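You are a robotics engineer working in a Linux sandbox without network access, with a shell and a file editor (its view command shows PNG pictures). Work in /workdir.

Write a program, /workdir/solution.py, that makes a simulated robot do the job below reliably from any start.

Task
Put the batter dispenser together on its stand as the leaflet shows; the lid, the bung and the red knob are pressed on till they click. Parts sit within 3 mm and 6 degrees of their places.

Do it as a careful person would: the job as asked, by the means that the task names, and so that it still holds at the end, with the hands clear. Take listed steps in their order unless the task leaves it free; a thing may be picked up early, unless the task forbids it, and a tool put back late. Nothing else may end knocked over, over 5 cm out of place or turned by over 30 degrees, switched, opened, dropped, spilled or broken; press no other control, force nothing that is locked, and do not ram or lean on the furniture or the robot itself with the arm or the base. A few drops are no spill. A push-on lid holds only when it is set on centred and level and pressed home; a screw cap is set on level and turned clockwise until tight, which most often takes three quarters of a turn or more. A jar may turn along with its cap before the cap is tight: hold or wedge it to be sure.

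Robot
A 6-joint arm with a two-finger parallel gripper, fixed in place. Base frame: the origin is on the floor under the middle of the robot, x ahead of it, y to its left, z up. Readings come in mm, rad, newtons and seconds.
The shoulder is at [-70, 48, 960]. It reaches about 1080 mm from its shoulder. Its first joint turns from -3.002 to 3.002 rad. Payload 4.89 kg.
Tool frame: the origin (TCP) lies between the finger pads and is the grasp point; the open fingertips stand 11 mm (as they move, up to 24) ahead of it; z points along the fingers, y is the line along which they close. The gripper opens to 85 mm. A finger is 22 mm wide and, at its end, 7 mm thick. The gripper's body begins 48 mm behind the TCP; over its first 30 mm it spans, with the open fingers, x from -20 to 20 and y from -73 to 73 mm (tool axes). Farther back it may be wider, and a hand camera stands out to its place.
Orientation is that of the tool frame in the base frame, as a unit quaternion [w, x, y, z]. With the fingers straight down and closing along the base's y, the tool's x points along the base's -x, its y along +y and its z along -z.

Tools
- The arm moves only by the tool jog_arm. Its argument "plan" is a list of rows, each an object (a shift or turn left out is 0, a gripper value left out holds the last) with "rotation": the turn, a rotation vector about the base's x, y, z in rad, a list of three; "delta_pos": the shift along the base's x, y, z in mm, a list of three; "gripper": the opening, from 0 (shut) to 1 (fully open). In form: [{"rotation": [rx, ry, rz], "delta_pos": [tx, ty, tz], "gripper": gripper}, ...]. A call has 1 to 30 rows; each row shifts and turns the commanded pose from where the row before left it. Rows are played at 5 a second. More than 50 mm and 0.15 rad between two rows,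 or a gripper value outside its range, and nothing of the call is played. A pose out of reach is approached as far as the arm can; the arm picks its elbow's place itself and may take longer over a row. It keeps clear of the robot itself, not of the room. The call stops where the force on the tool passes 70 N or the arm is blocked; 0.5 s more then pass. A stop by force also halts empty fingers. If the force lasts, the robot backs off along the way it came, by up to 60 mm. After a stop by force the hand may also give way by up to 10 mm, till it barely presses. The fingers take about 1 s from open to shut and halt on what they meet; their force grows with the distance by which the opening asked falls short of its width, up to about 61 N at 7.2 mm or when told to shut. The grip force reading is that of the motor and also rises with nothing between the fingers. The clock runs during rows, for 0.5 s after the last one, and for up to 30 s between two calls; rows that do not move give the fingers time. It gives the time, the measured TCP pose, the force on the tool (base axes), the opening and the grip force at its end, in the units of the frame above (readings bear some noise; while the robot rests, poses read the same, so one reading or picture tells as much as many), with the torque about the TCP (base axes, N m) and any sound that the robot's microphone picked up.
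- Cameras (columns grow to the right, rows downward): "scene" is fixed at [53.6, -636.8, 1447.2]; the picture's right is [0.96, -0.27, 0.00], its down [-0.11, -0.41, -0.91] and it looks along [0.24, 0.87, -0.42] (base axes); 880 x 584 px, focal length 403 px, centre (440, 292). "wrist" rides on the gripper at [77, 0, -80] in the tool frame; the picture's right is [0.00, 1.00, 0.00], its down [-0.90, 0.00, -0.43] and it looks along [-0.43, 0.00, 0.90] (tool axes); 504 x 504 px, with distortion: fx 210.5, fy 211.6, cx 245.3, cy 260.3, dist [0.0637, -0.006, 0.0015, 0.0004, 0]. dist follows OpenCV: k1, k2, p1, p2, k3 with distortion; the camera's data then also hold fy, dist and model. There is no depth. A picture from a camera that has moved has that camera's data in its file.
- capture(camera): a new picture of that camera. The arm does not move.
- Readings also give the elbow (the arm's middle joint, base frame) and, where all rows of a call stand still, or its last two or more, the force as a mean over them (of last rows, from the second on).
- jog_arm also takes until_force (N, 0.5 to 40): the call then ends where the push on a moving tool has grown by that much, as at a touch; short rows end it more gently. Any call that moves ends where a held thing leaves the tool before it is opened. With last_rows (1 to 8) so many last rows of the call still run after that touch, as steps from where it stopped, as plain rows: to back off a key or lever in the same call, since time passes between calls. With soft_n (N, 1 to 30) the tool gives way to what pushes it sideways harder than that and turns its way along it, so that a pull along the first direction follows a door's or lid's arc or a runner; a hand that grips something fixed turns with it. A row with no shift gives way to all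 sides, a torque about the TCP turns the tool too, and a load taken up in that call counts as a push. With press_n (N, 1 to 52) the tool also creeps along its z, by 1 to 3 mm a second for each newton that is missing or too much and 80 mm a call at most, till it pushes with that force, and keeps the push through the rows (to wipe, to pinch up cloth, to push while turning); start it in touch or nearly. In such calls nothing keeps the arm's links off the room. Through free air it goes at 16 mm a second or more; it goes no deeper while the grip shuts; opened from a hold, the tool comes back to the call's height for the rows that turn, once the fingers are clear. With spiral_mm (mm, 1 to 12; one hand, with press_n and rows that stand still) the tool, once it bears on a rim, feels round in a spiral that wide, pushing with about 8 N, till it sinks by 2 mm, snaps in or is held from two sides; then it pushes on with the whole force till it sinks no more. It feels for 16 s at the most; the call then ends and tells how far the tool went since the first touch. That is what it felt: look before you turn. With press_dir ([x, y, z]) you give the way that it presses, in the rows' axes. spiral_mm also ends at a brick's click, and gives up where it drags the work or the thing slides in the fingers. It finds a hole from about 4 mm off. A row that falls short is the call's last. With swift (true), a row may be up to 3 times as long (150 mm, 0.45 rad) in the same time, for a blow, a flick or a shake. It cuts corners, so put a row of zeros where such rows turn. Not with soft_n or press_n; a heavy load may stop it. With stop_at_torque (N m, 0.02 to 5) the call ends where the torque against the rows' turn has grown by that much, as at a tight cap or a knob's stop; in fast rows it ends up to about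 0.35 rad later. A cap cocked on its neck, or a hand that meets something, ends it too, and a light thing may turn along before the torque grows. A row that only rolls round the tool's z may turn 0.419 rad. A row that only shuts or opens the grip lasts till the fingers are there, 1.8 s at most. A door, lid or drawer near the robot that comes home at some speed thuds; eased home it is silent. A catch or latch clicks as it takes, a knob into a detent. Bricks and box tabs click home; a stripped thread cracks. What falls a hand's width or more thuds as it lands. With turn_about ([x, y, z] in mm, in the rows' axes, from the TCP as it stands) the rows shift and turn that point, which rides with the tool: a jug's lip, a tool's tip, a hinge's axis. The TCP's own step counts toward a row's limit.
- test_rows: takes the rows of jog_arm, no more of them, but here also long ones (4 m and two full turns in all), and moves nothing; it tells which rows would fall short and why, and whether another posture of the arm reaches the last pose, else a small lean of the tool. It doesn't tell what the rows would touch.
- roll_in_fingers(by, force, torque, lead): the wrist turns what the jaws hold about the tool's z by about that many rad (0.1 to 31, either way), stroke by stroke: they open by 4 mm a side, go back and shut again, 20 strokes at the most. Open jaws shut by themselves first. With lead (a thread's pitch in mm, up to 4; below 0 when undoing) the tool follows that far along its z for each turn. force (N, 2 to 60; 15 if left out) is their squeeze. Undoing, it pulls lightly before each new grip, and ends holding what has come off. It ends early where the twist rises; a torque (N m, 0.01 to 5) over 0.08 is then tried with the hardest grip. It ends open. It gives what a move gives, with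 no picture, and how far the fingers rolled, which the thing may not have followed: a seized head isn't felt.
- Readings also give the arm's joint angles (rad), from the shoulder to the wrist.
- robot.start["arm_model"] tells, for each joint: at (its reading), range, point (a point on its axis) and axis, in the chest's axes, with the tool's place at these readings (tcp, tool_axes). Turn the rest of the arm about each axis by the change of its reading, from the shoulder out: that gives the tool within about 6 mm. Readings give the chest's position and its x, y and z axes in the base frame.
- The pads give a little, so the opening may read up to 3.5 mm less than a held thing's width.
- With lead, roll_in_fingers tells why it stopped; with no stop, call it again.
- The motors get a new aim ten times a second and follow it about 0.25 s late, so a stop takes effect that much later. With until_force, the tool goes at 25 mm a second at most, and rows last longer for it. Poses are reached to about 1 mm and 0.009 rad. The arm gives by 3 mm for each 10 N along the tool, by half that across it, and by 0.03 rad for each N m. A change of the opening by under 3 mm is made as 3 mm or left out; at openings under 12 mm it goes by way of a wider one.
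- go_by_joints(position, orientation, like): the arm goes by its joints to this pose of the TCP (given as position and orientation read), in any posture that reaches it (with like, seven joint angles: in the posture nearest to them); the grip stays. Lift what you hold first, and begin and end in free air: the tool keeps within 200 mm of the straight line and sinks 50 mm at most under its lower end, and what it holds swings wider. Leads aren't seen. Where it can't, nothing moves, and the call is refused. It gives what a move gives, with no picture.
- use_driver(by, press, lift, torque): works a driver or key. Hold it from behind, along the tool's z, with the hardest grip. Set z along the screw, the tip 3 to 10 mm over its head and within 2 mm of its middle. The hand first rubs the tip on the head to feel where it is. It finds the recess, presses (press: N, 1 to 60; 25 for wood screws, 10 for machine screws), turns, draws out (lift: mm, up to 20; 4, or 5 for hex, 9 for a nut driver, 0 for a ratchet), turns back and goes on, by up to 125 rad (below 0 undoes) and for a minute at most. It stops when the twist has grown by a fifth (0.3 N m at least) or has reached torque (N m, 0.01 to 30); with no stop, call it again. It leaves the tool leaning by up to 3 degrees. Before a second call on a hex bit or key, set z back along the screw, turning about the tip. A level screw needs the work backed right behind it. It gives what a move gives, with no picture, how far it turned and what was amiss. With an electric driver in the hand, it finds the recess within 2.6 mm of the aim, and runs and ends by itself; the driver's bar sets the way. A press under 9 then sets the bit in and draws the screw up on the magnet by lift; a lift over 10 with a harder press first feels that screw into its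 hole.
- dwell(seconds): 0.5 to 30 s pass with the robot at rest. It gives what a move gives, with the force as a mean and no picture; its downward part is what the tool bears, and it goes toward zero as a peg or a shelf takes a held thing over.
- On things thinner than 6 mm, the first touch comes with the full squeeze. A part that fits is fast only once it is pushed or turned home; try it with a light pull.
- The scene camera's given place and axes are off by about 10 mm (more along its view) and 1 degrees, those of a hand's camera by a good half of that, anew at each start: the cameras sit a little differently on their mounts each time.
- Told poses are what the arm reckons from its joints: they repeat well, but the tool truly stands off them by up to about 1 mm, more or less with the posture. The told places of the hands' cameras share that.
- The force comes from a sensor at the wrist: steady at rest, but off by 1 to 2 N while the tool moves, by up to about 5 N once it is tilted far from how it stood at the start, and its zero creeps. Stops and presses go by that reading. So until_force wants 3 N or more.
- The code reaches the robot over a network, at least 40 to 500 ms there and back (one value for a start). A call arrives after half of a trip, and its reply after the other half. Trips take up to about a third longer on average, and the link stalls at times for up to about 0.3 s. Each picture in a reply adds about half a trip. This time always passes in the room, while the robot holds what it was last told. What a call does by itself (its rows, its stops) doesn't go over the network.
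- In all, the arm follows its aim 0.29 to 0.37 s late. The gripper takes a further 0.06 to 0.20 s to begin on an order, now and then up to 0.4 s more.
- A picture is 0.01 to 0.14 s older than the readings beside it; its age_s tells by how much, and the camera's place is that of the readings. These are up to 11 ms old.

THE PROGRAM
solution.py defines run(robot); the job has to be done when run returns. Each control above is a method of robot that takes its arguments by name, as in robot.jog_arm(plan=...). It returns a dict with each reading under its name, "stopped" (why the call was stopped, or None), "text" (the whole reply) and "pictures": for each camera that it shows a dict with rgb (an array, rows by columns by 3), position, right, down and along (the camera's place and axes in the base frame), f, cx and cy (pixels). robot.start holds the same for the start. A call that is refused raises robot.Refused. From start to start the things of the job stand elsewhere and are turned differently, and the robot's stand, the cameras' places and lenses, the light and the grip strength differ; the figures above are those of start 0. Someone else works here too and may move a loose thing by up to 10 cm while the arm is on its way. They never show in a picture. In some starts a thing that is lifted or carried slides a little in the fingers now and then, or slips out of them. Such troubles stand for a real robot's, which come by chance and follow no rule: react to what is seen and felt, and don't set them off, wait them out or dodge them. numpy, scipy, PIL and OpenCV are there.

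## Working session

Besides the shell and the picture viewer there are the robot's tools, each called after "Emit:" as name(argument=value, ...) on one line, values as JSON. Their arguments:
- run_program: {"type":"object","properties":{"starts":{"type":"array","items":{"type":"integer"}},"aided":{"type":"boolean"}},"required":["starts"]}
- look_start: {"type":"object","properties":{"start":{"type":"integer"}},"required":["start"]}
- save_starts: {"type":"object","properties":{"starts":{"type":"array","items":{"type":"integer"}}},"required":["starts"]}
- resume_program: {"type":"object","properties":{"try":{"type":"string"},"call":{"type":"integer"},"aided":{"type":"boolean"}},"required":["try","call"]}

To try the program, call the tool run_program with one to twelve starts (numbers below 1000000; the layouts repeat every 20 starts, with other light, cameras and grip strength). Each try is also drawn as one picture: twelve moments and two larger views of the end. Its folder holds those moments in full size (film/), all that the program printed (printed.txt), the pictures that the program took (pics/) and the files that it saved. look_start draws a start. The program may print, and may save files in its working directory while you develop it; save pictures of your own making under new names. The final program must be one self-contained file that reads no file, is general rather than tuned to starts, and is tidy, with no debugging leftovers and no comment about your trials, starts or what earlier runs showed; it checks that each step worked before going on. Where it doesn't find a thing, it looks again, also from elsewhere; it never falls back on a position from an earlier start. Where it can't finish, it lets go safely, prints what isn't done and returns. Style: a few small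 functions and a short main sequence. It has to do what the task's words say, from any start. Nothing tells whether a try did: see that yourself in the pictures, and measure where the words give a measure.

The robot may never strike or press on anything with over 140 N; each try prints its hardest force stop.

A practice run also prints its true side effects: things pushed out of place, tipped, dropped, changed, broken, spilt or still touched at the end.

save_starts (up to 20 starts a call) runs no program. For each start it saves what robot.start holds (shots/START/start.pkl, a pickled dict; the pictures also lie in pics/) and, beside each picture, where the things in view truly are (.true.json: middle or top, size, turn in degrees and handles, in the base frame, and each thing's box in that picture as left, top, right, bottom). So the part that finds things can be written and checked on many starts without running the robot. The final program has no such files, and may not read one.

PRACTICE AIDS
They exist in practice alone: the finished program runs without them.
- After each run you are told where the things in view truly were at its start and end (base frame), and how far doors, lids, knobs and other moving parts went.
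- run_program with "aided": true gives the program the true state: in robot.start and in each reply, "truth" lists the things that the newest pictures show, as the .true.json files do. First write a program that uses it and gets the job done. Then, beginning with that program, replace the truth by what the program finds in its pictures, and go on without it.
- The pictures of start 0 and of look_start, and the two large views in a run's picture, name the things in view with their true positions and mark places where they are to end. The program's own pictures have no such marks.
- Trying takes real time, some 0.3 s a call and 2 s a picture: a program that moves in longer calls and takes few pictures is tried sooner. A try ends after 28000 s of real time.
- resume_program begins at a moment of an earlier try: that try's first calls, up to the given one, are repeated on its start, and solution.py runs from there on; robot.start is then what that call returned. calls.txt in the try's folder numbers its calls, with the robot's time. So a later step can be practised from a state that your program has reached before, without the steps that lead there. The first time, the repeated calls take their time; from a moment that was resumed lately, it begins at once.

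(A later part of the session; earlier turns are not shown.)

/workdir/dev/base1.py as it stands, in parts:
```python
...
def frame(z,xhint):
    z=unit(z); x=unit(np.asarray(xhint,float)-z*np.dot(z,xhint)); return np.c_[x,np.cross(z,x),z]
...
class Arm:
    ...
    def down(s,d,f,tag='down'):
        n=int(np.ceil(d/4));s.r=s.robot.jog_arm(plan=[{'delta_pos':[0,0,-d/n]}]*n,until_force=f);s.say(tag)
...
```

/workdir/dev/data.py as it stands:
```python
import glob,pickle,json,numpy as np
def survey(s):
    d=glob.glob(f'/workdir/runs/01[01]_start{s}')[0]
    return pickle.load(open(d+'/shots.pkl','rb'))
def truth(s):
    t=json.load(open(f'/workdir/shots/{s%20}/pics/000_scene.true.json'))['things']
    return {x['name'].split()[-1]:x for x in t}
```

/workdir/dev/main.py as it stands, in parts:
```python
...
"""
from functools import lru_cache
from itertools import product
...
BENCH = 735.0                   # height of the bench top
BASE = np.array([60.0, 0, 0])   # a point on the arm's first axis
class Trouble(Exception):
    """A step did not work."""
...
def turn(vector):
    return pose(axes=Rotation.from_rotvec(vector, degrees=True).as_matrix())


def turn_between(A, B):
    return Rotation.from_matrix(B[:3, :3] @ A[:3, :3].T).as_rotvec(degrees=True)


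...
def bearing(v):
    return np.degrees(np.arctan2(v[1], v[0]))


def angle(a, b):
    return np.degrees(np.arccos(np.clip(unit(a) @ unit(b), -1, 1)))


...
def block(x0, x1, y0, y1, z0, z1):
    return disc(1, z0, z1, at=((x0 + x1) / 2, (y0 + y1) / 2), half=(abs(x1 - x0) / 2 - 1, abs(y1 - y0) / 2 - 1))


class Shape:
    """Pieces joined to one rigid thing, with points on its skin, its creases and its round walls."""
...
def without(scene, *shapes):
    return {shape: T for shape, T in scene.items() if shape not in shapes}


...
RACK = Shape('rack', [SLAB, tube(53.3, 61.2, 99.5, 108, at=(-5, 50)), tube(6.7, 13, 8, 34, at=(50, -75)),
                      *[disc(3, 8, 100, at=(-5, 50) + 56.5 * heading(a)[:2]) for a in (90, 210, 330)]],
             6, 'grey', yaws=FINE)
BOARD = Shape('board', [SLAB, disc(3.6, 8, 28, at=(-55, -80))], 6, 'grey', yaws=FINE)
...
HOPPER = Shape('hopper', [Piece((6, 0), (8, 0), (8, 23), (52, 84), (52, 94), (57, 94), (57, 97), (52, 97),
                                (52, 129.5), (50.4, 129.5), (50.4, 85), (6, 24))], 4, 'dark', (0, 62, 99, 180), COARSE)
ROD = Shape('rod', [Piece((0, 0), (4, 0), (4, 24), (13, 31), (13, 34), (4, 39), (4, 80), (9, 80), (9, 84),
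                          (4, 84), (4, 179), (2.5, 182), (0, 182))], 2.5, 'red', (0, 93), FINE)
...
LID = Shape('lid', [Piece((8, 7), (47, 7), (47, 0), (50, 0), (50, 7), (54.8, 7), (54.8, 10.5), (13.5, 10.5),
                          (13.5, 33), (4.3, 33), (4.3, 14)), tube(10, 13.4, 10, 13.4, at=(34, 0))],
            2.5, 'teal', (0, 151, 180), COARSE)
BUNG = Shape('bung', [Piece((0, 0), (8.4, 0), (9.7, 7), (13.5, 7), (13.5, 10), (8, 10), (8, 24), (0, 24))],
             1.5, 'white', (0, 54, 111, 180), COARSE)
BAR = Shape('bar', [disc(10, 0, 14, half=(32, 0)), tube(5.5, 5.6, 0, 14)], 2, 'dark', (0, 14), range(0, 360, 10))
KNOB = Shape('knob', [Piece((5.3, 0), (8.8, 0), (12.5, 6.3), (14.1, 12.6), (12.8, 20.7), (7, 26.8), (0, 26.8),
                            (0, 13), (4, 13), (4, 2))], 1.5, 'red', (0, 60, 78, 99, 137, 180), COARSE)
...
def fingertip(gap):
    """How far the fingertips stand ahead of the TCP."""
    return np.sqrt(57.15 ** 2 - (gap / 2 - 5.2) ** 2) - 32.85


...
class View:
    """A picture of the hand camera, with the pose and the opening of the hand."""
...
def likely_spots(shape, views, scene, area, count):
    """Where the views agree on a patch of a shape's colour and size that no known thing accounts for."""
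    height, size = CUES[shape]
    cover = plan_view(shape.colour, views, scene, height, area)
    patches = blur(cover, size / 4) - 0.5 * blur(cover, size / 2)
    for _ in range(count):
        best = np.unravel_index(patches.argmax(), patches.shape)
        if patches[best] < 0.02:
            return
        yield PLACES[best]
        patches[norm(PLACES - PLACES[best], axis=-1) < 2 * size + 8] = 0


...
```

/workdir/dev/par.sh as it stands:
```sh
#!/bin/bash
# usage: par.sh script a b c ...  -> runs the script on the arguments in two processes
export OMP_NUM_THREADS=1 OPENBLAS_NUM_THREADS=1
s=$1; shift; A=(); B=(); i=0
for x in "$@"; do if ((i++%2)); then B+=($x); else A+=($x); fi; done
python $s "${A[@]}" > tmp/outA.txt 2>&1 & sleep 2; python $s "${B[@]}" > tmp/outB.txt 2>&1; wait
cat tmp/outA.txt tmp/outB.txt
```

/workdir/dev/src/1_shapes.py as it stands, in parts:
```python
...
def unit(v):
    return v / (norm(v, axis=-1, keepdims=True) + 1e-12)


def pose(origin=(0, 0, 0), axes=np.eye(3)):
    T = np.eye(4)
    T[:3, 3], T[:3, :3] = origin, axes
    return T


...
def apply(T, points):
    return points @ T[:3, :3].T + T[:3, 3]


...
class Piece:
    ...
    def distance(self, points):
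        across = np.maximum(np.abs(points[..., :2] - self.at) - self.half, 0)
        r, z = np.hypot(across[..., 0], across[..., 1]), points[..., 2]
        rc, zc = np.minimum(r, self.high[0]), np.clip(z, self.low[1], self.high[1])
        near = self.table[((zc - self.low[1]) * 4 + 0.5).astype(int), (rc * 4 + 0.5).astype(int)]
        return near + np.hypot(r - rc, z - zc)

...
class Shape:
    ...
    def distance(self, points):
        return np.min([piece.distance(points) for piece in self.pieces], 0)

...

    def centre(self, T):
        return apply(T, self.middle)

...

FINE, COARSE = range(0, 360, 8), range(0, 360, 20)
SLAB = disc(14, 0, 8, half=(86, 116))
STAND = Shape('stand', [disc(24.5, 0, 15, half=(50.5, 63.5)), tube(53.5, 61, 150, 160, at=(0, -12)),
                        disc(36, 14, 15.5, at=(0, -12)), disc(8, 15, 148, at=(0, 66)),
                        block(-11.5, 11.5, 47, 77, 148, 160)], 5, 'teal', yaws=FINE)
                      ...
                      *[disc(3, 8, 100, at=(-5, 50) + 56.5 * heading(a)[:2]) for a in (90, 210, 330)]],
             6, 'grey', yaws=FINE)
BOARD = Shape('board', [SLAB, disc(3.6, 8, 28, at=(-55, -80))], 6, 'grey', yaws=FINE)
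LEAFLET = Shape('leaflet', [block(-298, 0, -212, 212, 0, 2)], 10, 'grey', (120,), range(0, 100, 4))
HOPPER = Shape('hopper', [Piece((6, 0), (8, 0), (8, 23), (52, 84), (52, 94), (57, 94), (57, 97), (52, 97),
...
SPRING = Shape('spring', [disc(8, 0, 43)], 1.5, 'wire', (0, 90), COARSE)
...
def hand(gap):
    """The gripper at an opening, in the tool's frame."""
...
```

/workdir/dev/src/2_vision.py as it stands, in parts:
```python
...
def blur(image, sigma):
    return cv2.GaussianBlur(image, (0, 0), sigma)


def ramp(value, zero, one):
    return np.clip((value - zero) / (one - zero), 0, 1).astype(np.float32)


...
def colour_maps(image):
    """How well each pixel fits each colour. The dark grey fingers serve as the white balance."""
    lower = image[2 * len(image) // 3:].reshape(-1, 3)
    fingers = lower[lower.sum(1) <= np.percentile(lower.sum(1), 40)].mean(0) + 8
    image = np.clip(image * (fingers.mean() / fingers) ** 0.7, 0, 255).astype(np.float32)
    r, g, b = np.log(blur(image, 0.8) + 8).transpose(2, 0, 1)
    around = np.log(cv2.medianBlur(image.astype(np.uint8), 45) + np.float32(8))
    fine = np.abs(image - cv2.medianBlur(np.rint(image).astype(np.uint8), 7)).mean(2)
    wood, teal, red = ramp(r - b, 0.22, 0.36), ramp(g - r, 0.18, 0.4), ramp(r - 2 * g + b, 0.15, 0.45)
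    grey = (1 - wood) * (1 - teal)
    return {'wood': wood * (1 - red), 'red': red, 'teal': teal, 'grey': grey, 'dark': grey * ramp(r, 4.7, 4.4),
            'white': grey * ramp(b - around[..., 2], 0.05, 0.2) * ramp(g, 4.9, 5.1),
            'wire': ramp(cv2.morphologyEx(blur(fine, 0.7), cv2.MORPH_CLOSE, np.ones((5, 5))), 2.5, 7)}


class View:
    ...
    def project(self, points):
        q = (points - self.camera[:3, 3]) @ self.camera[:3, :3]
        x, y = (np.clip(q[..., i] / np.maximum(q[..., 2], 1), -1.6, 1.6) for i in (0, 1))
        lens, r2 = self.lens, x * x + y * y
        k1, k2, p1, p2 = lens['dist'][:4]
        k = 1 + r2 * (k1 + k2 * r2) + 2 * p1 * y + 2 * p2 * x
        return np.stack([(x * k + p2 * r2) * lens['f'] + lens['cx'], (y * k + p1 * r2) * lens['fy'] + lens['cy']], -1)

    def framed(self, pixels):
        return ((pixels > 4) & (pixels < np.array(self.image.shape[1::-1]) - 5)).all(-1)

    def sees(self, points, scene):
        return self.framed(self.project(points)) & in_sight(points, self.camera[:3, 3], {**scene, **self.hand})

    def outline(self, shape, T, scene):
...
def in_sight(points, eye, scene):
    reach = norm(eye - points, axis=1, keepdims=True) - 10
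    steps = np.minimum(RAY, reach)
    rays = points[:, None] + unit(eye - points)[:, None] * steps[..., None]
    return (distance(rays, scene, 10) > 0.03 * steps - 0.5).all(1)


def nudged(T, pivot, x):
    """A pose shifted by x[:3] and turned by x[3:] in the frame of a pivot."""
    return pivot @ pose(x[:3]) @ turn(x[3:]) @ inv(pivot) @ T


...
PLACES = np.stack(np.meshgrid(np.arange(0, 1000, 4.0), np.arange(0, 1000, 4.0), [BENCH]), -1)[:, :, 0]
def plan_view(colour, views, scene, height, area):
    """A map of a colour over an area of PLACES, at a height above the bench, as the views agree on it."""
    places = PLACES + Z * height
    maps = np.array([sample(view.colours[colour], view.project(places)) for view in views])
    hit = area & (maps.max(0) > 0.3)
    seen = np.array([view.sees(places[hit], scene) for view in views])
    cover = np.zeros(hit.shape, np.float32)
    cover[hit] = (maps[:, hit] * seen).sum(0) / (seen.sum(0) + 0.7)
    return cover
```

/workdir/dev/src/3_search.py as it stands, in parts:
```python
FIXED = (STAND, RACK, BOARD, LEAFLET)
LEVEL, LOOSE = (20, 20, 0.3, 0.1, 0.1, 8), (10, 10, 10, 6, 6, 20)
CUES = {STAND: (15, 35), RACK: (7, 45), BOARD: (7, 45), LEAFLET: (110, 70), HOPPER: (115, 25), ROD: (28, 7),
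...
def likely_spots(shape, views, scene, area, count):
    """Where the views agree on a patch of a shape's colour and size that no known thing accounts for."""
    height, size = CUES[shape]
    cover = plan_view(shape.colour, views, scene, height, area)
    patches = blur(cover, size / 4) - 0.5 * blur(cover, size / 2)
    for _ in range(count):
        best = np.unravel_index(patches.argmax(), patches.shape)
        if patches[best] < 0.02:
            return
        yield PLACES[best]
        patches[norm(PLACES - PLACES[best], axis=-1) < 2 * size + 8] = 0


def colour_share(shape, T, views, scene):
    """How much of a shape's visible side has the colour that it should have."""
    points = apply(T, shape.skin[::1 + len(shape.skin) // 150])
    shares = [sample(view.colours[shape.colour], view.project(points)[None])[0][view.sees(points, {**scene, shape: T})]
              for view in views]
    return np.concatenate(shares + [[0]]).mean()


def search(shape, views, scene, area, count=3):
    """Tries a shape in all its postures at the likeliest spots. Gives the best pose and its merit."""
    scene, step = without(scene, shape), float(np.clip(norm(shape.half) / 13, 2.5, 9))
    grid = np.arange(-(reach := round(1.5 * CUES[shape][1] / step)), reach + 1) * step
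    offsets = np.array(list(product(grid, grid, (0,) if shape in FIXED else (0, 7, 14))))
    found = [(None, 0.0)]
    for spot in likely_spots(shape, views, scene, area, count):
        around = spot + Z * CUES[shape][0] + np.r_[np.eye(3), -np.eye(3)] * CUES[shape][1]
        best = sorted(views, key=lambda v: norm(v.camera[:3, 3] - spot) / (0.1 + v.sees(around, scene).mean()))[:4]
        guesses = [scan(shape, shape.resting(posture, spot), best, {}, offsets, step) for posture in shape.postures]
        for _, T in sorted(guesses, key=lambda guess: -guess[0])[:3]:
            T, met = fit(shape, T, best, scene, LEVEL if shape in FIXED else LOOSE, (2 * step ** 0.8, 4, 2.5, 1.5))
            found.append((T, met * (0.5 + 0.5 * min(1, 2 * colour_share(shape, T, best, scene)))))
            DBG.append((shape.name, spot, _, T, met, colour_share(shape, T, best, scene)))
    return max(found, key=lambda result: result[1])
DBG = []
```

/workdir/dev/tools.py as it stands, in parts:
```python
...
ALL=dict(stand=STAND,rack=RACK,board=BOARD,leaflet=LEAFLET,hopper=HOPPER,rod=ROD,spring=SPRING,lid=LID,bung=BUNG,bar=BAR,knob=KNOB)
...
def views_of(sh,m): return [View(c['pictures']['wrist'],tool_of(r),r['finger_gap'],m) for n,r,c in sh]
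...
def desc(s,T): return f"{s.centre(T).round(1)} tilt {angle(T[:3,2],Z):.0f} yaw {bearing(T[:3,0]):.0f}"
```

View /workdir/tmp/y.png

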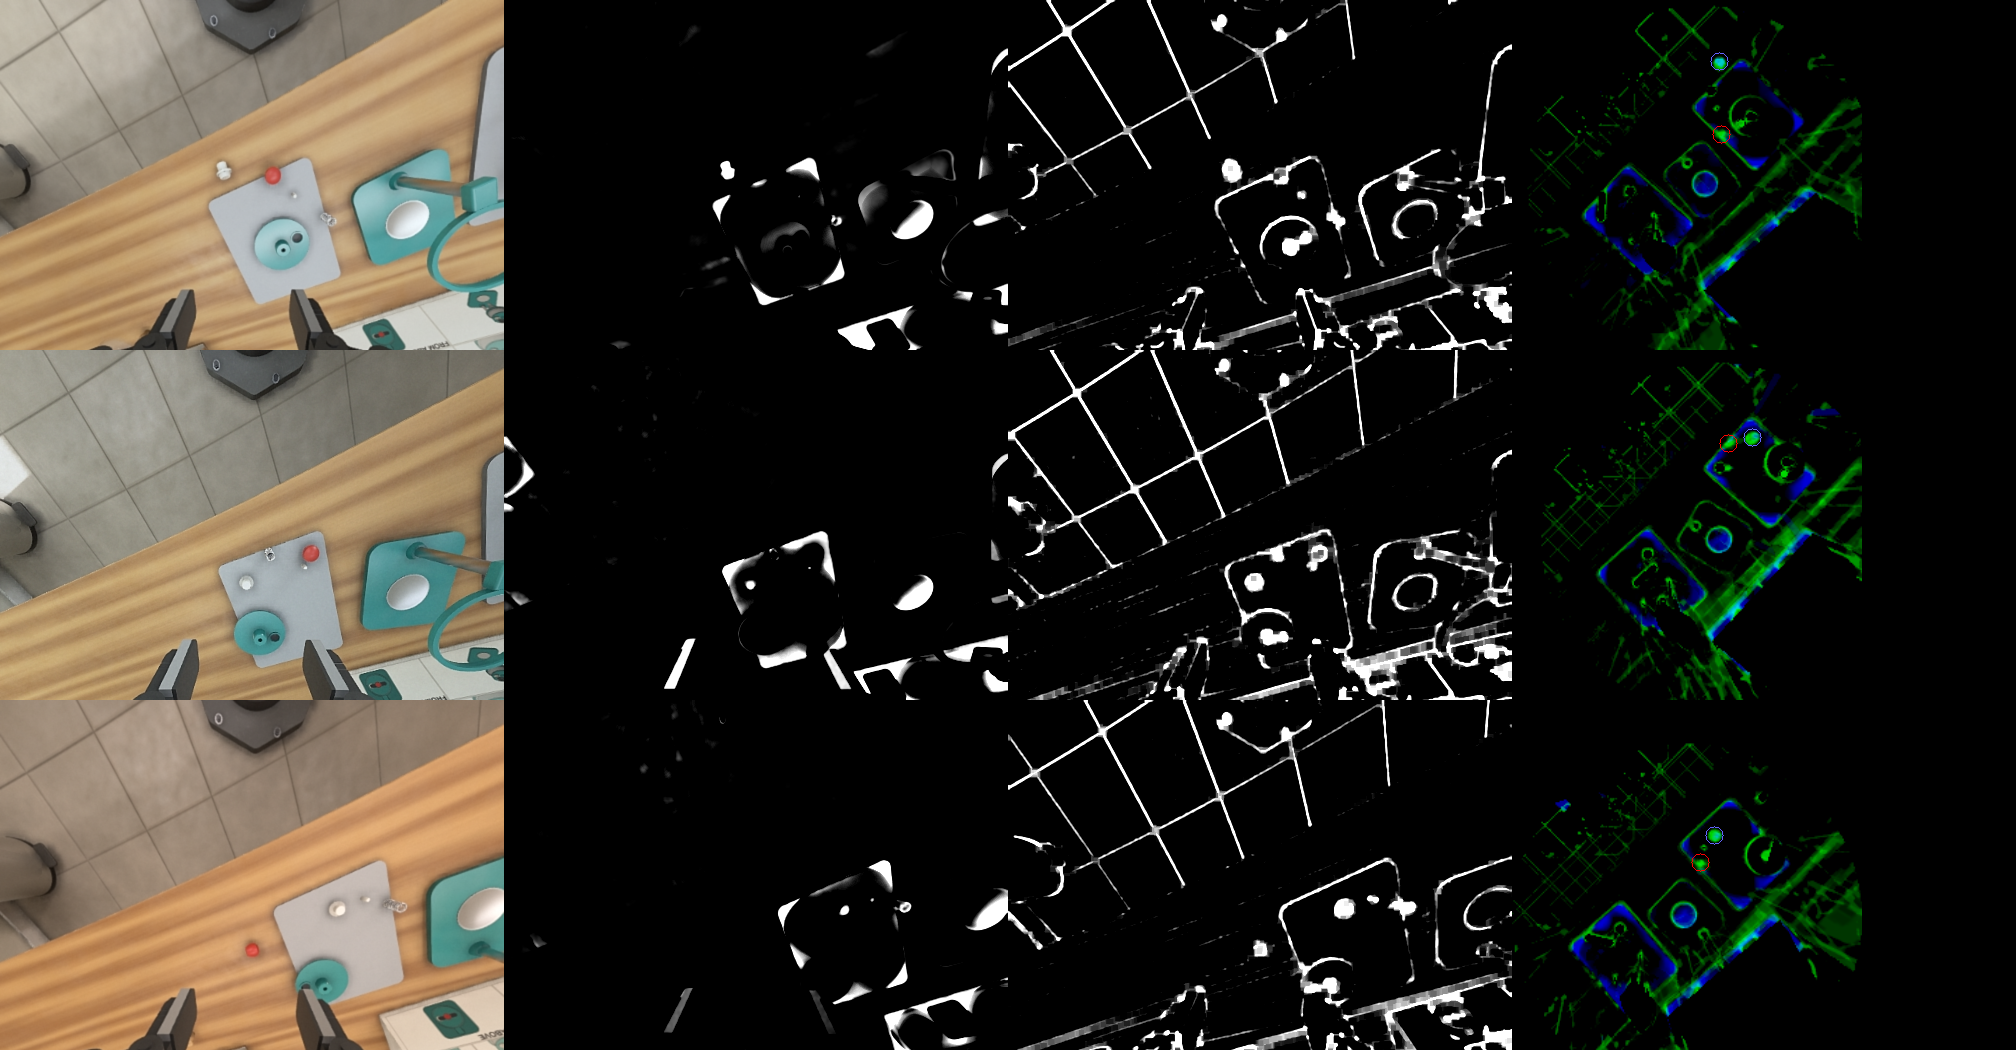

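```bash
cd /workdir && python - <<'E'
p='dev/src/2_vision.py';s=open(p).read()
s=s.replace("    around = np.log(cv2.medianBlur(image.astype(np.uint8), 45) + np.float32(8))\n","    bright = b - cv2.morphologyEx(blur(b, 1), cv2.MORPH_OPEN, cv2.getStructuringElement(cv2.MORPH_ELLIPSE, (41, 41)))\n")
s=s.replace("grey * ramp(b - around[..., 2], 0.05, 0.2) * ramp(g, 4.9, 5.1)","grey * ramp(bright, 0.08, 0.25) * ramp(g, 4.95, 5.2)")
s=s.replace("    fine = np.abs(image - cv2.medianBlur(np.rint(image).astype(np.uint8), 7)).mean(2)\n","    fine = blur(np.abs(image - cv2.medianBlur(np.rint(image).astype(np.uint8), 7)).mean(2), 0.7)\n")
s=s.replace("ramp(cv2.morphologyEx(blur(fine, 0.7), cv2.MORPH_CLOSE, np.ones((5, 5))), 2.5, 7)","ramp(cv2.morphologyEx(fine, cv2.MORPH_CLOSE, np.ones((5, 5))) - np.median(fine), 2, 7)")
s=s.replace('''    def sees(self, points, scene):
        return self.framed(self.project(points)) & in_sight(points, self.camera[:3, 3], {**scene, **self.hand})
''','''    def sees(self, points, scene, margin=-0.5):
        """Which points lie in the picture with nothing in front of them."""
        seen, eye = self.framed(self.project(points)), self.camera[:3, 3]
        for shape, T in [*scene.items(), *self.hand.items()]:
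            seen[seen] = ~shape.hides(apply(inv(T), points[seen]), apply(inv(T), eye), margin)
        return seen
''')
a=s.index("RAY = ");b=s.index("def nudged");s=s[:a]+s[b:]
s=s.replace("view.sees(places[hit], scene)","view.sees(places[hit], scene, 2)")
open(p,'w').write(s)
p='dev/src/1_shapes.py';s=open(p).read()
s=s.replace('''    def centre(self, T):''','''    def hides(self, points, eye, margin):
        """Which points the shape hides from an eye, all in the shape's own frame."""
        way, hidden = unit(eye - points), np.zeros(len(points), bool)
        ends = (self.middle - points + np.array([[[-1]], [[1]]]) * (self.half + 8)) / (way + 1e-9)
        t, end = np.maximum(ends.min(0).max(1), 1), np.minimum(ends.max(0).min(1), norm(eye - points, axis=1) - 10)
        while (going := np.flatnonzero((t < end) & ~hidden)).size:
            ahead = t[going, None] + np.arange(16) * np.maximum(1, 0.05 * t[going, None])
            room = self.distance(points[going, None] + way[going, None] * ahead[..., None])
            hidden[going] = ((room < 0.025 * ahead + margin) & (ahead < end[going, None])).any(1)
            t[going] = ahead[:, -1] + np.maximum(room[:, -1], 1)
        return hidden

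    def centre(self, T):''')
s=s.replace("             6, 'grey', yaws=FINE)","             6, 'grey', yaws=FACING)").replace("6, 'grey', yaws=FINE)","6, 'grey', yaws=FACING)")
s=s.replace("FINE, COARSE = range(0, 360, 8), range(0, 360, 20)","FINE, COARSE, FACING = range(0, 360, 8), range(0, 360, 20), range(-100, 10, 6)")
s=s.replace("range(0, 100, 4))","range(0, 100, 5))")
open(p,'w').write(s)
p='dev/src/3_search.py';s=open(p).read()
s=s.replace("    patches = blur(cover, size / 4) - 0.5 * blur(cover, size / 2)\n","""    (yy, xy), (_, xx) = (np.gradient(d) for d in np.gradient(blur(cover, size / 4)))
    patches = -(size / 4) ** 2 * (xx + yy + 0.7 * np.hypot(xx - yy, 2 * xy))
""")
s=s.replace("    return max(found, key","        if max(merit for _, merit in found) > SURE:\n            break\n    return max(found, key").replace("area, count=3)","area, count=5)")
s=s.replace("LEVEL, LOOSE =","SURE = 0.58\nLEVEL, LOOSE =")
s=s.replace("met * (0.5 + 0.5 * min(1, 2 * colour_share(shape, T, best, scene)))","met * (0.4 + 0.6 * min(1, (1.2 if shape is SPRING else 3) * colour_share(shape, T, best, scene)))")
open(p,'w').write(s)
E
cat > tmp/b.py <<'E'
import sys;sys.path.insert(0,'dev')
from tools import *
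for s in map(int,sys.argv[1:]):
    sc,m=pickle.load(open(f'tmp/scene{s}.pkl','rb'));scene={ALL[k]:v for k,v in sc.items() if k not in('bung','spring')}
    V=views_of(survey(s),m);t=truth(s)
    area=norm(PLACES-scene[STAND][:3,3],axis=-1)<500
    area&=distance(PLACES,{LEAFLET:scene[LEAFLET]@pose([0,0,200])},300)>220
    wood=plan_view('wood',V,{},0,np.ones_like(area))
    hull=cv2.convexHull(np.argwhere(blur(wood,2)>0.4)[:,::-1].astype(np.int32));area&=cv2.fillConvexPoly(np.zeros(wood.shape,'u1'),hull,1)>0
    o=[]
    for n in ('bung','spring'):
        sh=ALL[n];main.DBG.clear();t0=time.time();T,q=search(sh,V,scene,area);scene[sh]=T
        d={}
        for x in main.DBG: d.setdefault(tuple(x[1]),[]).append(x)
        o.append(n+' '+' '.join((lambda x:f"[e{norm(sh.centre(x[3])-t[n]['centre']):.0f} m{x[4]*100:.0f} c{x[5]*100:.0f}]")(max(v,key=lambda x:x[4])) for v in d.values())+f' {time.time()-t0:.0f}s')
    print(s,' '.join(o))
E
dev/par.sh tmp/b.py 20 21 22 23 24 25 26 28 29 30 31 32 33 34 35 36 37 38
```

```text
20 bung [e8 m64 c48] 1s spring [e38 m31 c33] [e208 m33 c38] [e109 m46 c66] [e1 m48 c78] [e264 m55 c54] 2s
22 bung [e4 m71 c59] 1s spring [e5 m53 c72] [e4 m52 c71] [e633 m48 c60] [e631 m48 c44] [e312 m27 c43] 2s
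24 bung [e6 m64 c42] 1s spring [e8 m56 c79] [e238 m34 c28] [e218 m31 c48] [e224 m24 c31] [e7 m53 c77] 2s
26 bung [e1 m56 c50] [e65 m29 c45] [e475 m41 c63] [e314 m38 c51] [e283 m31 c47] 3s spring [e8 m57 c86] [e185 m34 c20] [e385 m30 c29] [e421 m32 c32] [e116 m33 c27] 2s
29 bung [e2 m74 c60] 1s spring [e128 m26 c26] [e101 m49 c62] [e175 m47 c48] [e570 m35 c22] [e3 m50 c54] 2s
31 bung [e1 m73 c52] 1s spring [e8 m47 c74] [e205 m56 c71] [e171 m63 c66] [e436 m58 c68] [e79 m35 c26] 1s
33 bung [e1 m86 c43] 1s spring [e7 m39 c84] [e191 m39 c73] [e184 m45 c25] [e376 m27 c9] [e387 m52 c58] 2s
35 bung [e2 m78 c70] 1s spring [e3 m63 c82] 1s
37 bung [e1 m67 c65] 1s spring [e2 m60 c83] 0s
21 bung [e1 m79 c64] 1s spring [e2 m55 c86] [e73 m29 c28] [e156 m42 c52] [e401 m41 c47] [e422 m39 c47] 2s
23 bung [e1 m81 c68] 1s spring [e73 m52 c52] [e138 m30 c25] [e56 m33 c71] [e2 m51 c82] [e521 m44 c47] 2s
25 bung [e2 m77 c47] 1s spring [e147 m45 c51] [e2 m51 c64] [e152 m47 c41] [e170 m37 c57] [e357 m51 c50] 2s
28 bung [e1 m84 c68] 1s spring [e3 m61 c76] [e361 m31 c14] [e114 m35 c35] [e493 m35 c48] [e363 m35 c27] 2s
30 bung [e1 m83 c47] 1s spring [e207 m29 c26] [e2 m53 c87] [e472 m46 c24] [e218 m28 c15] [e401 m48 c64] 2s
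32 bung [e2 m83 c59] 1s spring [e1 m55 c88] [e421 m32 c41] [e275 m46 c41] [e417 m57 c41] [e453 m32 c23] 2s
34 bung [e0 m78 c50] 1s spring [e2 m68 c75] 0s
36 bung [e1 m80 c63] 1s spring [e51 m47 c56] [e2 m56 c89] [e200 m42 c36] [e163 m32 c30] [e192 m35 c45] 2s
38 bung [e78 m38 c46] [e104 m30 c59] [e355 m35 c66] [e425 m45 c58] [e2 m81 c30] 2s spring [e2 m51 c88] [e1 m51 c88] [e118 m39 c63] [e117 m39 c53] [e626 m30 c43] 2s
```

```bash
cd /workdir
cat > dev/src/4_arm.py <<'E'


# ---------------------------------------------------------------- the arm

CAMERA = Shape('camera', [block(64, 101, -20, 20, -118, -78), block(30, 70, -18, 18, -128, -100),
                          block(-57, -30, -16, 16, -122, -80)], 4)
TABLE = Shape('bench', [block(-900, 900, -900, 900, -40, 0)], 200)
NEIGHBOURS = Shape('neighbours', [block(500, 900, -250, 600, 0, 270), block(-900, -500, -250, 600, 0, 270)], 200)
DOWN = turn(Y * 180)


def posture_for(tool):
    """The joint angles (rad) for a tool pose and points along the wrist and forearm; None if out of reach."""
    x, _, z = tool[:3, :3].T
    wrist = tool[:3, 3] - 242 * z
    w = wrist - BASE - 960 * Z
    q1 = np.arctan2(w[1], w[0]) - np.arcsin(134 / max(np.hypot(w[0], w[1]), 134))
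    out = np.array([np.cos(q1), np.sin(q1), 0])
    side = np.cross(Z, out)
    link = unit(np.cross(z, side))
    ahead, up = (w - 100 * link) @ out, (w - 100 * link)[2]
    cosine = (ahead ** 2 + up ** 2 - 425 ** 2 - 392 ** 2) / (2 * 425 * 392)
    q6 = np.arctan2(x @ np.cross(link, z), -x @ link)
    if not -0.8 < cosine < 0.97 or abs(q6) > 2.9 or abs(z @ side) > 0.92:
        return None
    q3 = np.arccos(cosine)
    q2 = np.arctan2(ahead, up) - np.arctan2(392 * np.sin(q3), 425 + 392 * cosine)
    end, forearm = wrist - 100 * link - 134 * side, out * np.sin(q2 + q3) + Z * np.cos(q2 + q3)
    links = [wrist, wrist - 50 * link, *np.linspace(wrist - 100 * link, end, 3), *(end - np.outer((60, 120, 180), forearm))]
    return np.array([q1, np.arctan2(-link[2], link @ out), np.arccos(z @ side), q6]), np.array(links)


def leg(start, end, mm=22, degrees=4):
    """Poses along a straight move. The wrist's joints turn evenly, so that none passes its stop."""
    a, b = posture_for(start), posture_for(end)
    if a and b and abs(a[0] - b[0]).max() > 0.5:
        count = int(max(np.degrees(abs(a[0] - b[0])).sum() / degrees, norm(end[:3, 3] - start[:3, 3]) / mm)) + 1
        turns = [turn(Z * q1) @ turn(Y * q4) @ turn(X * (90 - q5)) @ turn(-Z * q6) @ DOWN
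                 for q1, q4, q5, q6 in np.degrees(np.linspace(a[0], b[0], count + 1))]
    else:
        count = int(max(norm(turn_between(start, end)) / degrees, norm(end[:3, 3] - start[:3, 3]) / mm)) + 1
        turns = [turn(t * turn_between(start, end)) @ start for t in np.linspace(0, 1, count + 1)]
    return [pose(p, R[:3, :3]) for p, R in zip(np.linspace(start[:3, 3], end[:3, 3], count + 1), turns)]


@lru_cache(maxsize=None)
def hull(gap):
    """Points on the hand and camera, each with the room it needs: little at the fingertips, more behind."""
    skin = hand(gap).skin
    points = np.vstack([skin[skin[:, 2] > -15], skin[skin[:, 2] <= -15][::3], CAMERA.skin[::2]])
    return points, 0.7 + np.clip(0.06 * (fingertip(gap) - 5 - points[:, 2]), 0, 8)


def room(tools, gap, scene, load=np.zeros((0, 3))):
    """The least spare room of hand, arm and load over some tool poses, up to 12; negative if there is none."""
    (points, needs), least = hull(round(gap)), 12
    points, needs = np.vstack([points, load]), np.r_[needs, np.full(len(load), -1.5)]
    for tool in tools:
        if not (posture := posture_for(tool)):
            return -99
        least = min(least, (distance(apply(tool, points), scene, 22) - needs).min(),
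                    distance(posture[1], scene, 75).min() - 62)
        if least < 0:
            break
    return least


def raised(tool, height):
    """A pose lifted to a height, and drawn towards the robot if the reach asks for that."""
    tool = pose(Z * max(0, height - tool[2, 3])) @ tool
    shifted = (pose(unit(BASE - tool[:3, 3] * [1, 1, 0]) * back) @ tool for back in range(0, 200, 10))
    return next((T for T in shifted if posture_for(T)), tool)


def route(start, end, gap, scene, load):
    """Corner poses of the lowest clear way from start to end, going up, across and down."""
    wanted = max(0, min(10, *(room([T], gap, scene, load) - 1.5 for T in (start, end))))
    for height in (800, 880, 960, 1020, 1080, 1130, 1180):
        corners = [start, raised(start, height), raised(end, height), end]
        if all(room(leg(a, b)[1:], gap, scene, load) >= wanted for a, b in zip(corners, corners[1:])):
            return corners[1:]
    raise Trouble('no clear way')


class Arm:
    """The robot's controls, with its latest readings."""

    def __init__(self, robot):
        self.robot, self.mount = robot, np.eye(4)
        self.note(robot.start)
        picture = robot.start['pictures']['wrist']
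        self.eye = inv(self.tool) @ View(picture, self.tool, self.gap, self.mount).told

    def note(self, reading):
        w, x, y, z = reading['orientation']
        self.tool = pose(reading['position'], Rotation.from_quat([x, y, z, w]).as_matrix())
        self.gap, self.force = reading['finger_gap'], np.array(reading['wrist_force'])
        self.stopped, self.heard = reading.get('stopped'), str(reading.get('heard'))

    def move(self, goal, mm=45, **options):
        """Goes straight to a pose. Tells whether it got there without a stop."""
        poses = leg(self.tool, goal, mm, 8)
        rows = [{'delta_pos': (b - a)[:3, 3].tolist(), 'rotation': np.radians(turn_between(a, b)).tolist()}
                for a, b in zip(poses, poses[1:])] + [{'delta_pos': [0, 0, 0]}]
        for first in range(0, len(rows), 30):
            self.note(self.robot.jog_arm(plan=rows[first:first + 30], **options))
            if self.stopped:
                return False
        return True

    def is_at(self, goal, mm, degrees):
        return norm((goal - self.tool)[:3, 3]) < mm and norm(turn_between(self.tool, goal)) < degrees

    def set_gap(self, gap):
        self.note(self.robot.jog_arm(plan=[{'gripper': gap / 85}, {'delta_pos': [0, 0, 0]}]))

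    def look(self):
        return View(self.robot.capture(camera='wrist')['pictures']['wrist'], self.tool, self.gap, self.mount)


# ---------------------------------------------------------------- planning

def viewpoints(target, size, eye, scene, bounds, count):
    """Tool poses from which the camera sees a spot well from different sides."""
    chosen, around = [], target + size * np.array([Z, X, -X, Y, -Y]) * 0.4
    for side in np.linspace(0, 360, count, endpoint=False) + bearing(BASE - target) + 180 / count * (1 - count % 2):
        options = product((45, 62, 76), (0, 50, 110), (0, 20, -20, 40, -40))
        for rise, further, aside in sorted(options, key=lambda o: o[0] + o[1] / 3 + abs(o[2]) / 2):
            sight = pose(target) @ turn(Z * (side + aside)) @ turn(Y * (90 - rise)) @ pose(Z * (140 + size + further))
            tool = sight @ turn(Y * 188) @ turn(Z * 90) @ inv(eye)
            hidden = [shape.hides(apply(inv(T), around), apply(inv(T), sight[:3, 3]), -0.5) for shape, T in scene.items()]
            if np.any(hidden, 0).sum() < 2 and room([tool], 85, {**scene, **bounds}) > 10:
                chosen.append(tool)
                break
    return sorted(chosen, key=lambda tool: posture_for(tool)[0][3])


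PITCHES = (0, 8, -8, 16, -16, 26, -26, 36, -36, 44, -44, 50, -50, 56, -56, 62, -62)
FLIPS = {SPRING: pose(Z * 43) @ turn(Y * 180), BAR: pose(Z * 14) @ turn(X * 180)}
SPINS = {LID: (0,), BAR: (0, 180)}
# The places where a part is gripped: (point between the pads, width there, how far the fingertips pass it).
HOLDS = {HOPPER: [((0, 51, 121), 3, 10), ((0, -51, 121), 3, 10)], ROD: [((0, 0, 171), 8, 11)],
         SPRING: [((0, 0, 38), 16, 7), ((0, 0, 30), 16, 5)], LID: [((0, 0, 23), 27, 10)],
         BUNG: [((0, 0, 18), 16, 6), ((0, 0, 21), 16, 4), ((0, 0, 8.5), 27, 4)],
         BAR: [((x, 0, 8), 20, 6) for x in (0, 14, -14, 26, -26)], KNOB: [((0, 0, 13), 28, 6)]}


@dataclass
class Grasp:
    cost: float
    tool: np.ndarray        # the tool's pose when the fingers shut
    part: np.ndarray        # the part's pose at that moment
    width: float
    opening: float = 0
    hover: np.ndarray = None

    @property
    def held(self):
        return inv(self.tool) @ self.part

    @property
    def pitch(self):
        """How far the tool leans from the part's axis."""
        return angle(self.tool[:3, 2], -self.part[:3, 2])


def lean(tool):
    return angle(tool[:3, 2], -Z)


def levelled(shape, T):
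    """The same pose of a round part, spun so that its y axis is level."""
    if shape in SPINS:
        return T
    return pose(T[:3, 3]) @ turn(Z * bearing(T[:3, 2])) @ turn(Y * angle(T[:3, 2], Z))


def grasps(shape, T):
    """Ways to take a part by its holds, with the tool pitched about the line along which the fingers close."""
    for part in [levelled(shape, T)] + [levelled(shape, T @ FLIPS[s]) for s in FLIPS if s is shape]:
        sides = range(0, 360, 180 if shape is BAR else 15)
        for (rank, (point, width, depth)), side, pitch in product(enumerate(HOLDS[shape]), sides, PITCHES):
            centred = part @ turn(Z * side) @ pose(point) @ turn(Y * pitch) @ DOWN
            if lean(centred) < 64 and abs(centred[2, 1]) < 0.15 + abs(part[2, 1]):
                low = np.sign(centred[2, 0]) * (lean(centred) > 20)
                for aside, deep in ((0, depth), (0, 3.5), (3.5 * low, 4), (6.5 * low, 3.5))[:4 if low else 2]:
                    cost = abs(pitch) + lean(centred) + 6 * rank + 3 * (abs(aside) + depth - deep)
                    yield Grasp(cost, centred @ pose([aside, 0, deep - fingertip(width)]), part, width)


def rough_grasps(shape, T):
    """Ways to take a small part across its middle, good enough to bring it into the open."""
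    for side, pitch, rise in product(range(0, 360, 15), PITCHES[:9], (0, 3, 6)):
        centred = pose(shape.centre(T) + Z * rise) @ turn(Z * side) @ turn(Y * pitch) @ DOWN
        width = np.ptp(apply(inv(centred) @ T, shape.skin)[:, 1])
        if width < 45:
            yield Grasp(abs(pitch) + 8 * rise + 2 * width, centred @ pose(Z * (5 - fingertip(width))), T, width)


def takes(grasp, shape, scene):
    """Whether the hand can come in, shut and lift. Sets the grasp's opening and hover pose."""
    others, load = without(scene, shape), apply(grasp.held, shape.skin[::3])
    if room([grasp.tool], grasp.width, others) < 0:
        return False
    for spare, way in product((14, 9, 5), (Z, -grasp.tool[:3, 2])):
        grasp.opening, grasp.hover = grasp.width + spare, pose(way * 45) @ grasp.tool
        path = leg(grasp.tool, grasp.hover, 8)
        if room(path, grasp.opening, scene) >= 0 and room(path[1:], grasp.width, others, load) >= 0:
            grasp.cost += 3 * (14 - spare)
            return True
    return False


def best_move(shape, options, goals, rise, scene):
    """The cheapest grasp that also lets the part down at one of the goals: (grasp, tool pose there)."""
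    best, others = (np.inf, None), without(scene, shape)
    for grasp in sorted(options, key=lambda grasp: grasp.cost):
        if grasp.cost >= best[0]:
            break
        tools = [tool for tool in goals(grasp) if lean(tool) < 64 and posture_for(tool)]
        if tools and takes(grasp, shape, scene):
            for tool in sorted(tools, key=lambda tool: abs(posture_for(tool)[0][3])):
                path = leg(tool, pose(Z * rise) @ tool)
                if room(path, grasp.width + 10, others) >= 0 and room(path[:1], grasp.width, others) >= 0:
                    best = min(best, (grasp.cost, (grasp, tool)), key=lambda entry: entry[0])
                    break
    return best[1]


def free_spots(scene, count=3):
    """The spots on the boards that have most room round them."""
    grid = np.array(list(product(range(-70, 71, 10), range(-100, 101, 10), [8])), float)
    spots = np.vstack([apply(scene[board], grid) for board in (BOARD, RACK)])
    space = np.min([distance(spots + Z * h, without(scene, TABLE), 150) - 0.4 * h + (150 if h < 60 else 0) * 0
                    for h in (60, 110, 160)], 0)
    for _ in range(count):
        yield (spot := spots[space.argmax()])
        space[norm(spots - spot, axis=1) < 50] = -np.inf
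E
sed -i 's/^from functools import lru_cache/from dataclasses import dataclass\nfrom functools import lru_cache/' dev/src/1_shapes.py
python - <<'E'
p='/workdir/dev/src/4_arm.py';s=open(p).read()
a=s.index("    space = np.min([distance(spots + Z * h");b=s.index("    for _ in range(count):\n        yield (spot")
s=s[:a]+'''    standing = np.vstack([apply(T, shape.skin) for shape, T in without(scene, TABLE, NEIGHBOURS).items()])
    standing = standing[standing[:, 2] > spots[:, 2].max() + 4][::4]
    space = (norm((spots[:, None] - standing)[..., :2], axis=2) - 0.4 * np.minimum(standing[:, 2] - BENCH, 150)).min(1)
'''+s[b:]
open(p,'w').write(s)
E
cat > tmp/c.py <<'E'
import sys;sys.path.insert(0,'dev')
from tools import *
r=pickle.load(open('shots/0/start.pkl','rb'))
class R: start=r
a=Arm(R);print(a.eye.round(3))
# wrist interpolation endpoints
A=pose([500,400,900])@turn(Z*30)@turn(X*25)@turn(Y*20)@DOWN;B=pose([600,200,900])@turn(Z*170)@turn(X*-35)@DOWN
L=leg(A,B);print(len(L),abs(L[0]-A).max(),abs(L[-1]-B).max(),max(norm(turn_between(x,y)) for x,y in zip(L,L[1:])))
sc,m=pickle.load(open('tmp/scene37.pkl','rb'));scene={ALL[k]:v for k,v in sc.items()}
t=time.time();vs=viewpoints(KNOB.centre(scene[KNOB]),20,a.eye,without(scene,KNOB),{TABLE:pose([500,500,BENCH+45])},4);print(time.time()-t)
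for v in vs: print(v[:3,3].round(),lean(v),posture_for(v)[0].round(2),(apply(inv(v@a.eye),KNOB.centre(scene[KNOB]))).round())
print(list(free_spots(scene)))
E
python tmp/c.py
```

```text
[[-1.00e-03 -9.03e-01 -4.30e-01  7.72e+01]
 [ 1.00e+00 -1.00e-03 -1.00e-03 -6.00e-01]
 [ 1.00e-03 -4.30e-01  9.03e-01 -8.01e+01]
 [ 0.00e+00  0.00e+00  0.00e+00  1.00e+00]]
38 0.0 3.3306690738754696e-16 3.994072870134085
0.08694219589233398
[312. 327. 827.] 61.499114995659745 [ 1.1  -0.19  2.63 -1.79] [ -0.  29. 208.]
[373. 349. 840.] 47.49912684859999 [ 0.81  0.68  2.09 -0.56] [  0.  29. 208.]
[438. 305. 827.] 61.499114995659745 [0.27 1.06 1.32 0.14] [  0.  29. 208.]
[395. 244. 827.] 61.49911499565973 [-0.23  0.78  0.73  0.64] [  0.  29. 208.]
[array([169.8348206 , 689.37150058, 742.85497536]), array([120.52610246, 697.65696654, 742.89197507]), array([171.21084893, 745.80279642, 742.90904942])]
```

```bash
cd /workdir && sed -i 's/turn(Y \* 188) @ turn(Z \* 90) @ inv(eye)/turn(Y * 188) @ turn(Z * -90) @ inv(eye)/' dev/src/4_arm.py && cat >> tmp/c.py <<'E'
for k,v in scene.items(): print(k.name,desc(k,v))
E
python tmp/c.py | tail -17
```

```text
0.007242441177368164
[380. 304. 825.] 27.50096321941985 [ 0.35  0.45  1.41 -2.81] [  0. -22. 158.]
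[375. 298. 825.] 27.50096321941985 [ 0.16  0.09  1.1  -1.77] [  0. -22. 158.]
[366. 308. 825.] 27.50096321941985 [ 0.71 -0.25  1.99  1.01] [  0. -22. 158.]
[374. 313. 825.] 27.500963219419837 [0.68 0.32 1.94 2.32] [  0. -22. 158.]
[array([169.8348206 , 689.37150058, 742.85497536]), array([120.52610246, 697.65696654, 742.89197507]), array([171.21084893, 745.80279642, 742.90904942])]
stand [404.9 570.1 814.9] tilt 0 yaw -41
leaflet [603.4 806.1 864.7] tilt 120 yaw -120
hopper [274.  754.2 812.8] tilt 0 yaw 0
rack [241.3 715.9 788.8] tilt 0 yaw -46
board [241.2 715.8 748.8] tilt 0 yaw -46
rod [221.5 627.8 833.9] tilt 0 yaw 0
lid [534.7 473.4 760. ] tilt 1 yaw 50
knob [372.8 305.  747.6] tilt 1 yaw -0
bar [101.1 680.  750.1] tilt 2 yaw 162
bung [650.  320.1 746.7] tilt 116 yaw 137
spring [393.  380.1 761.6] tilt 2 yaw -0
```

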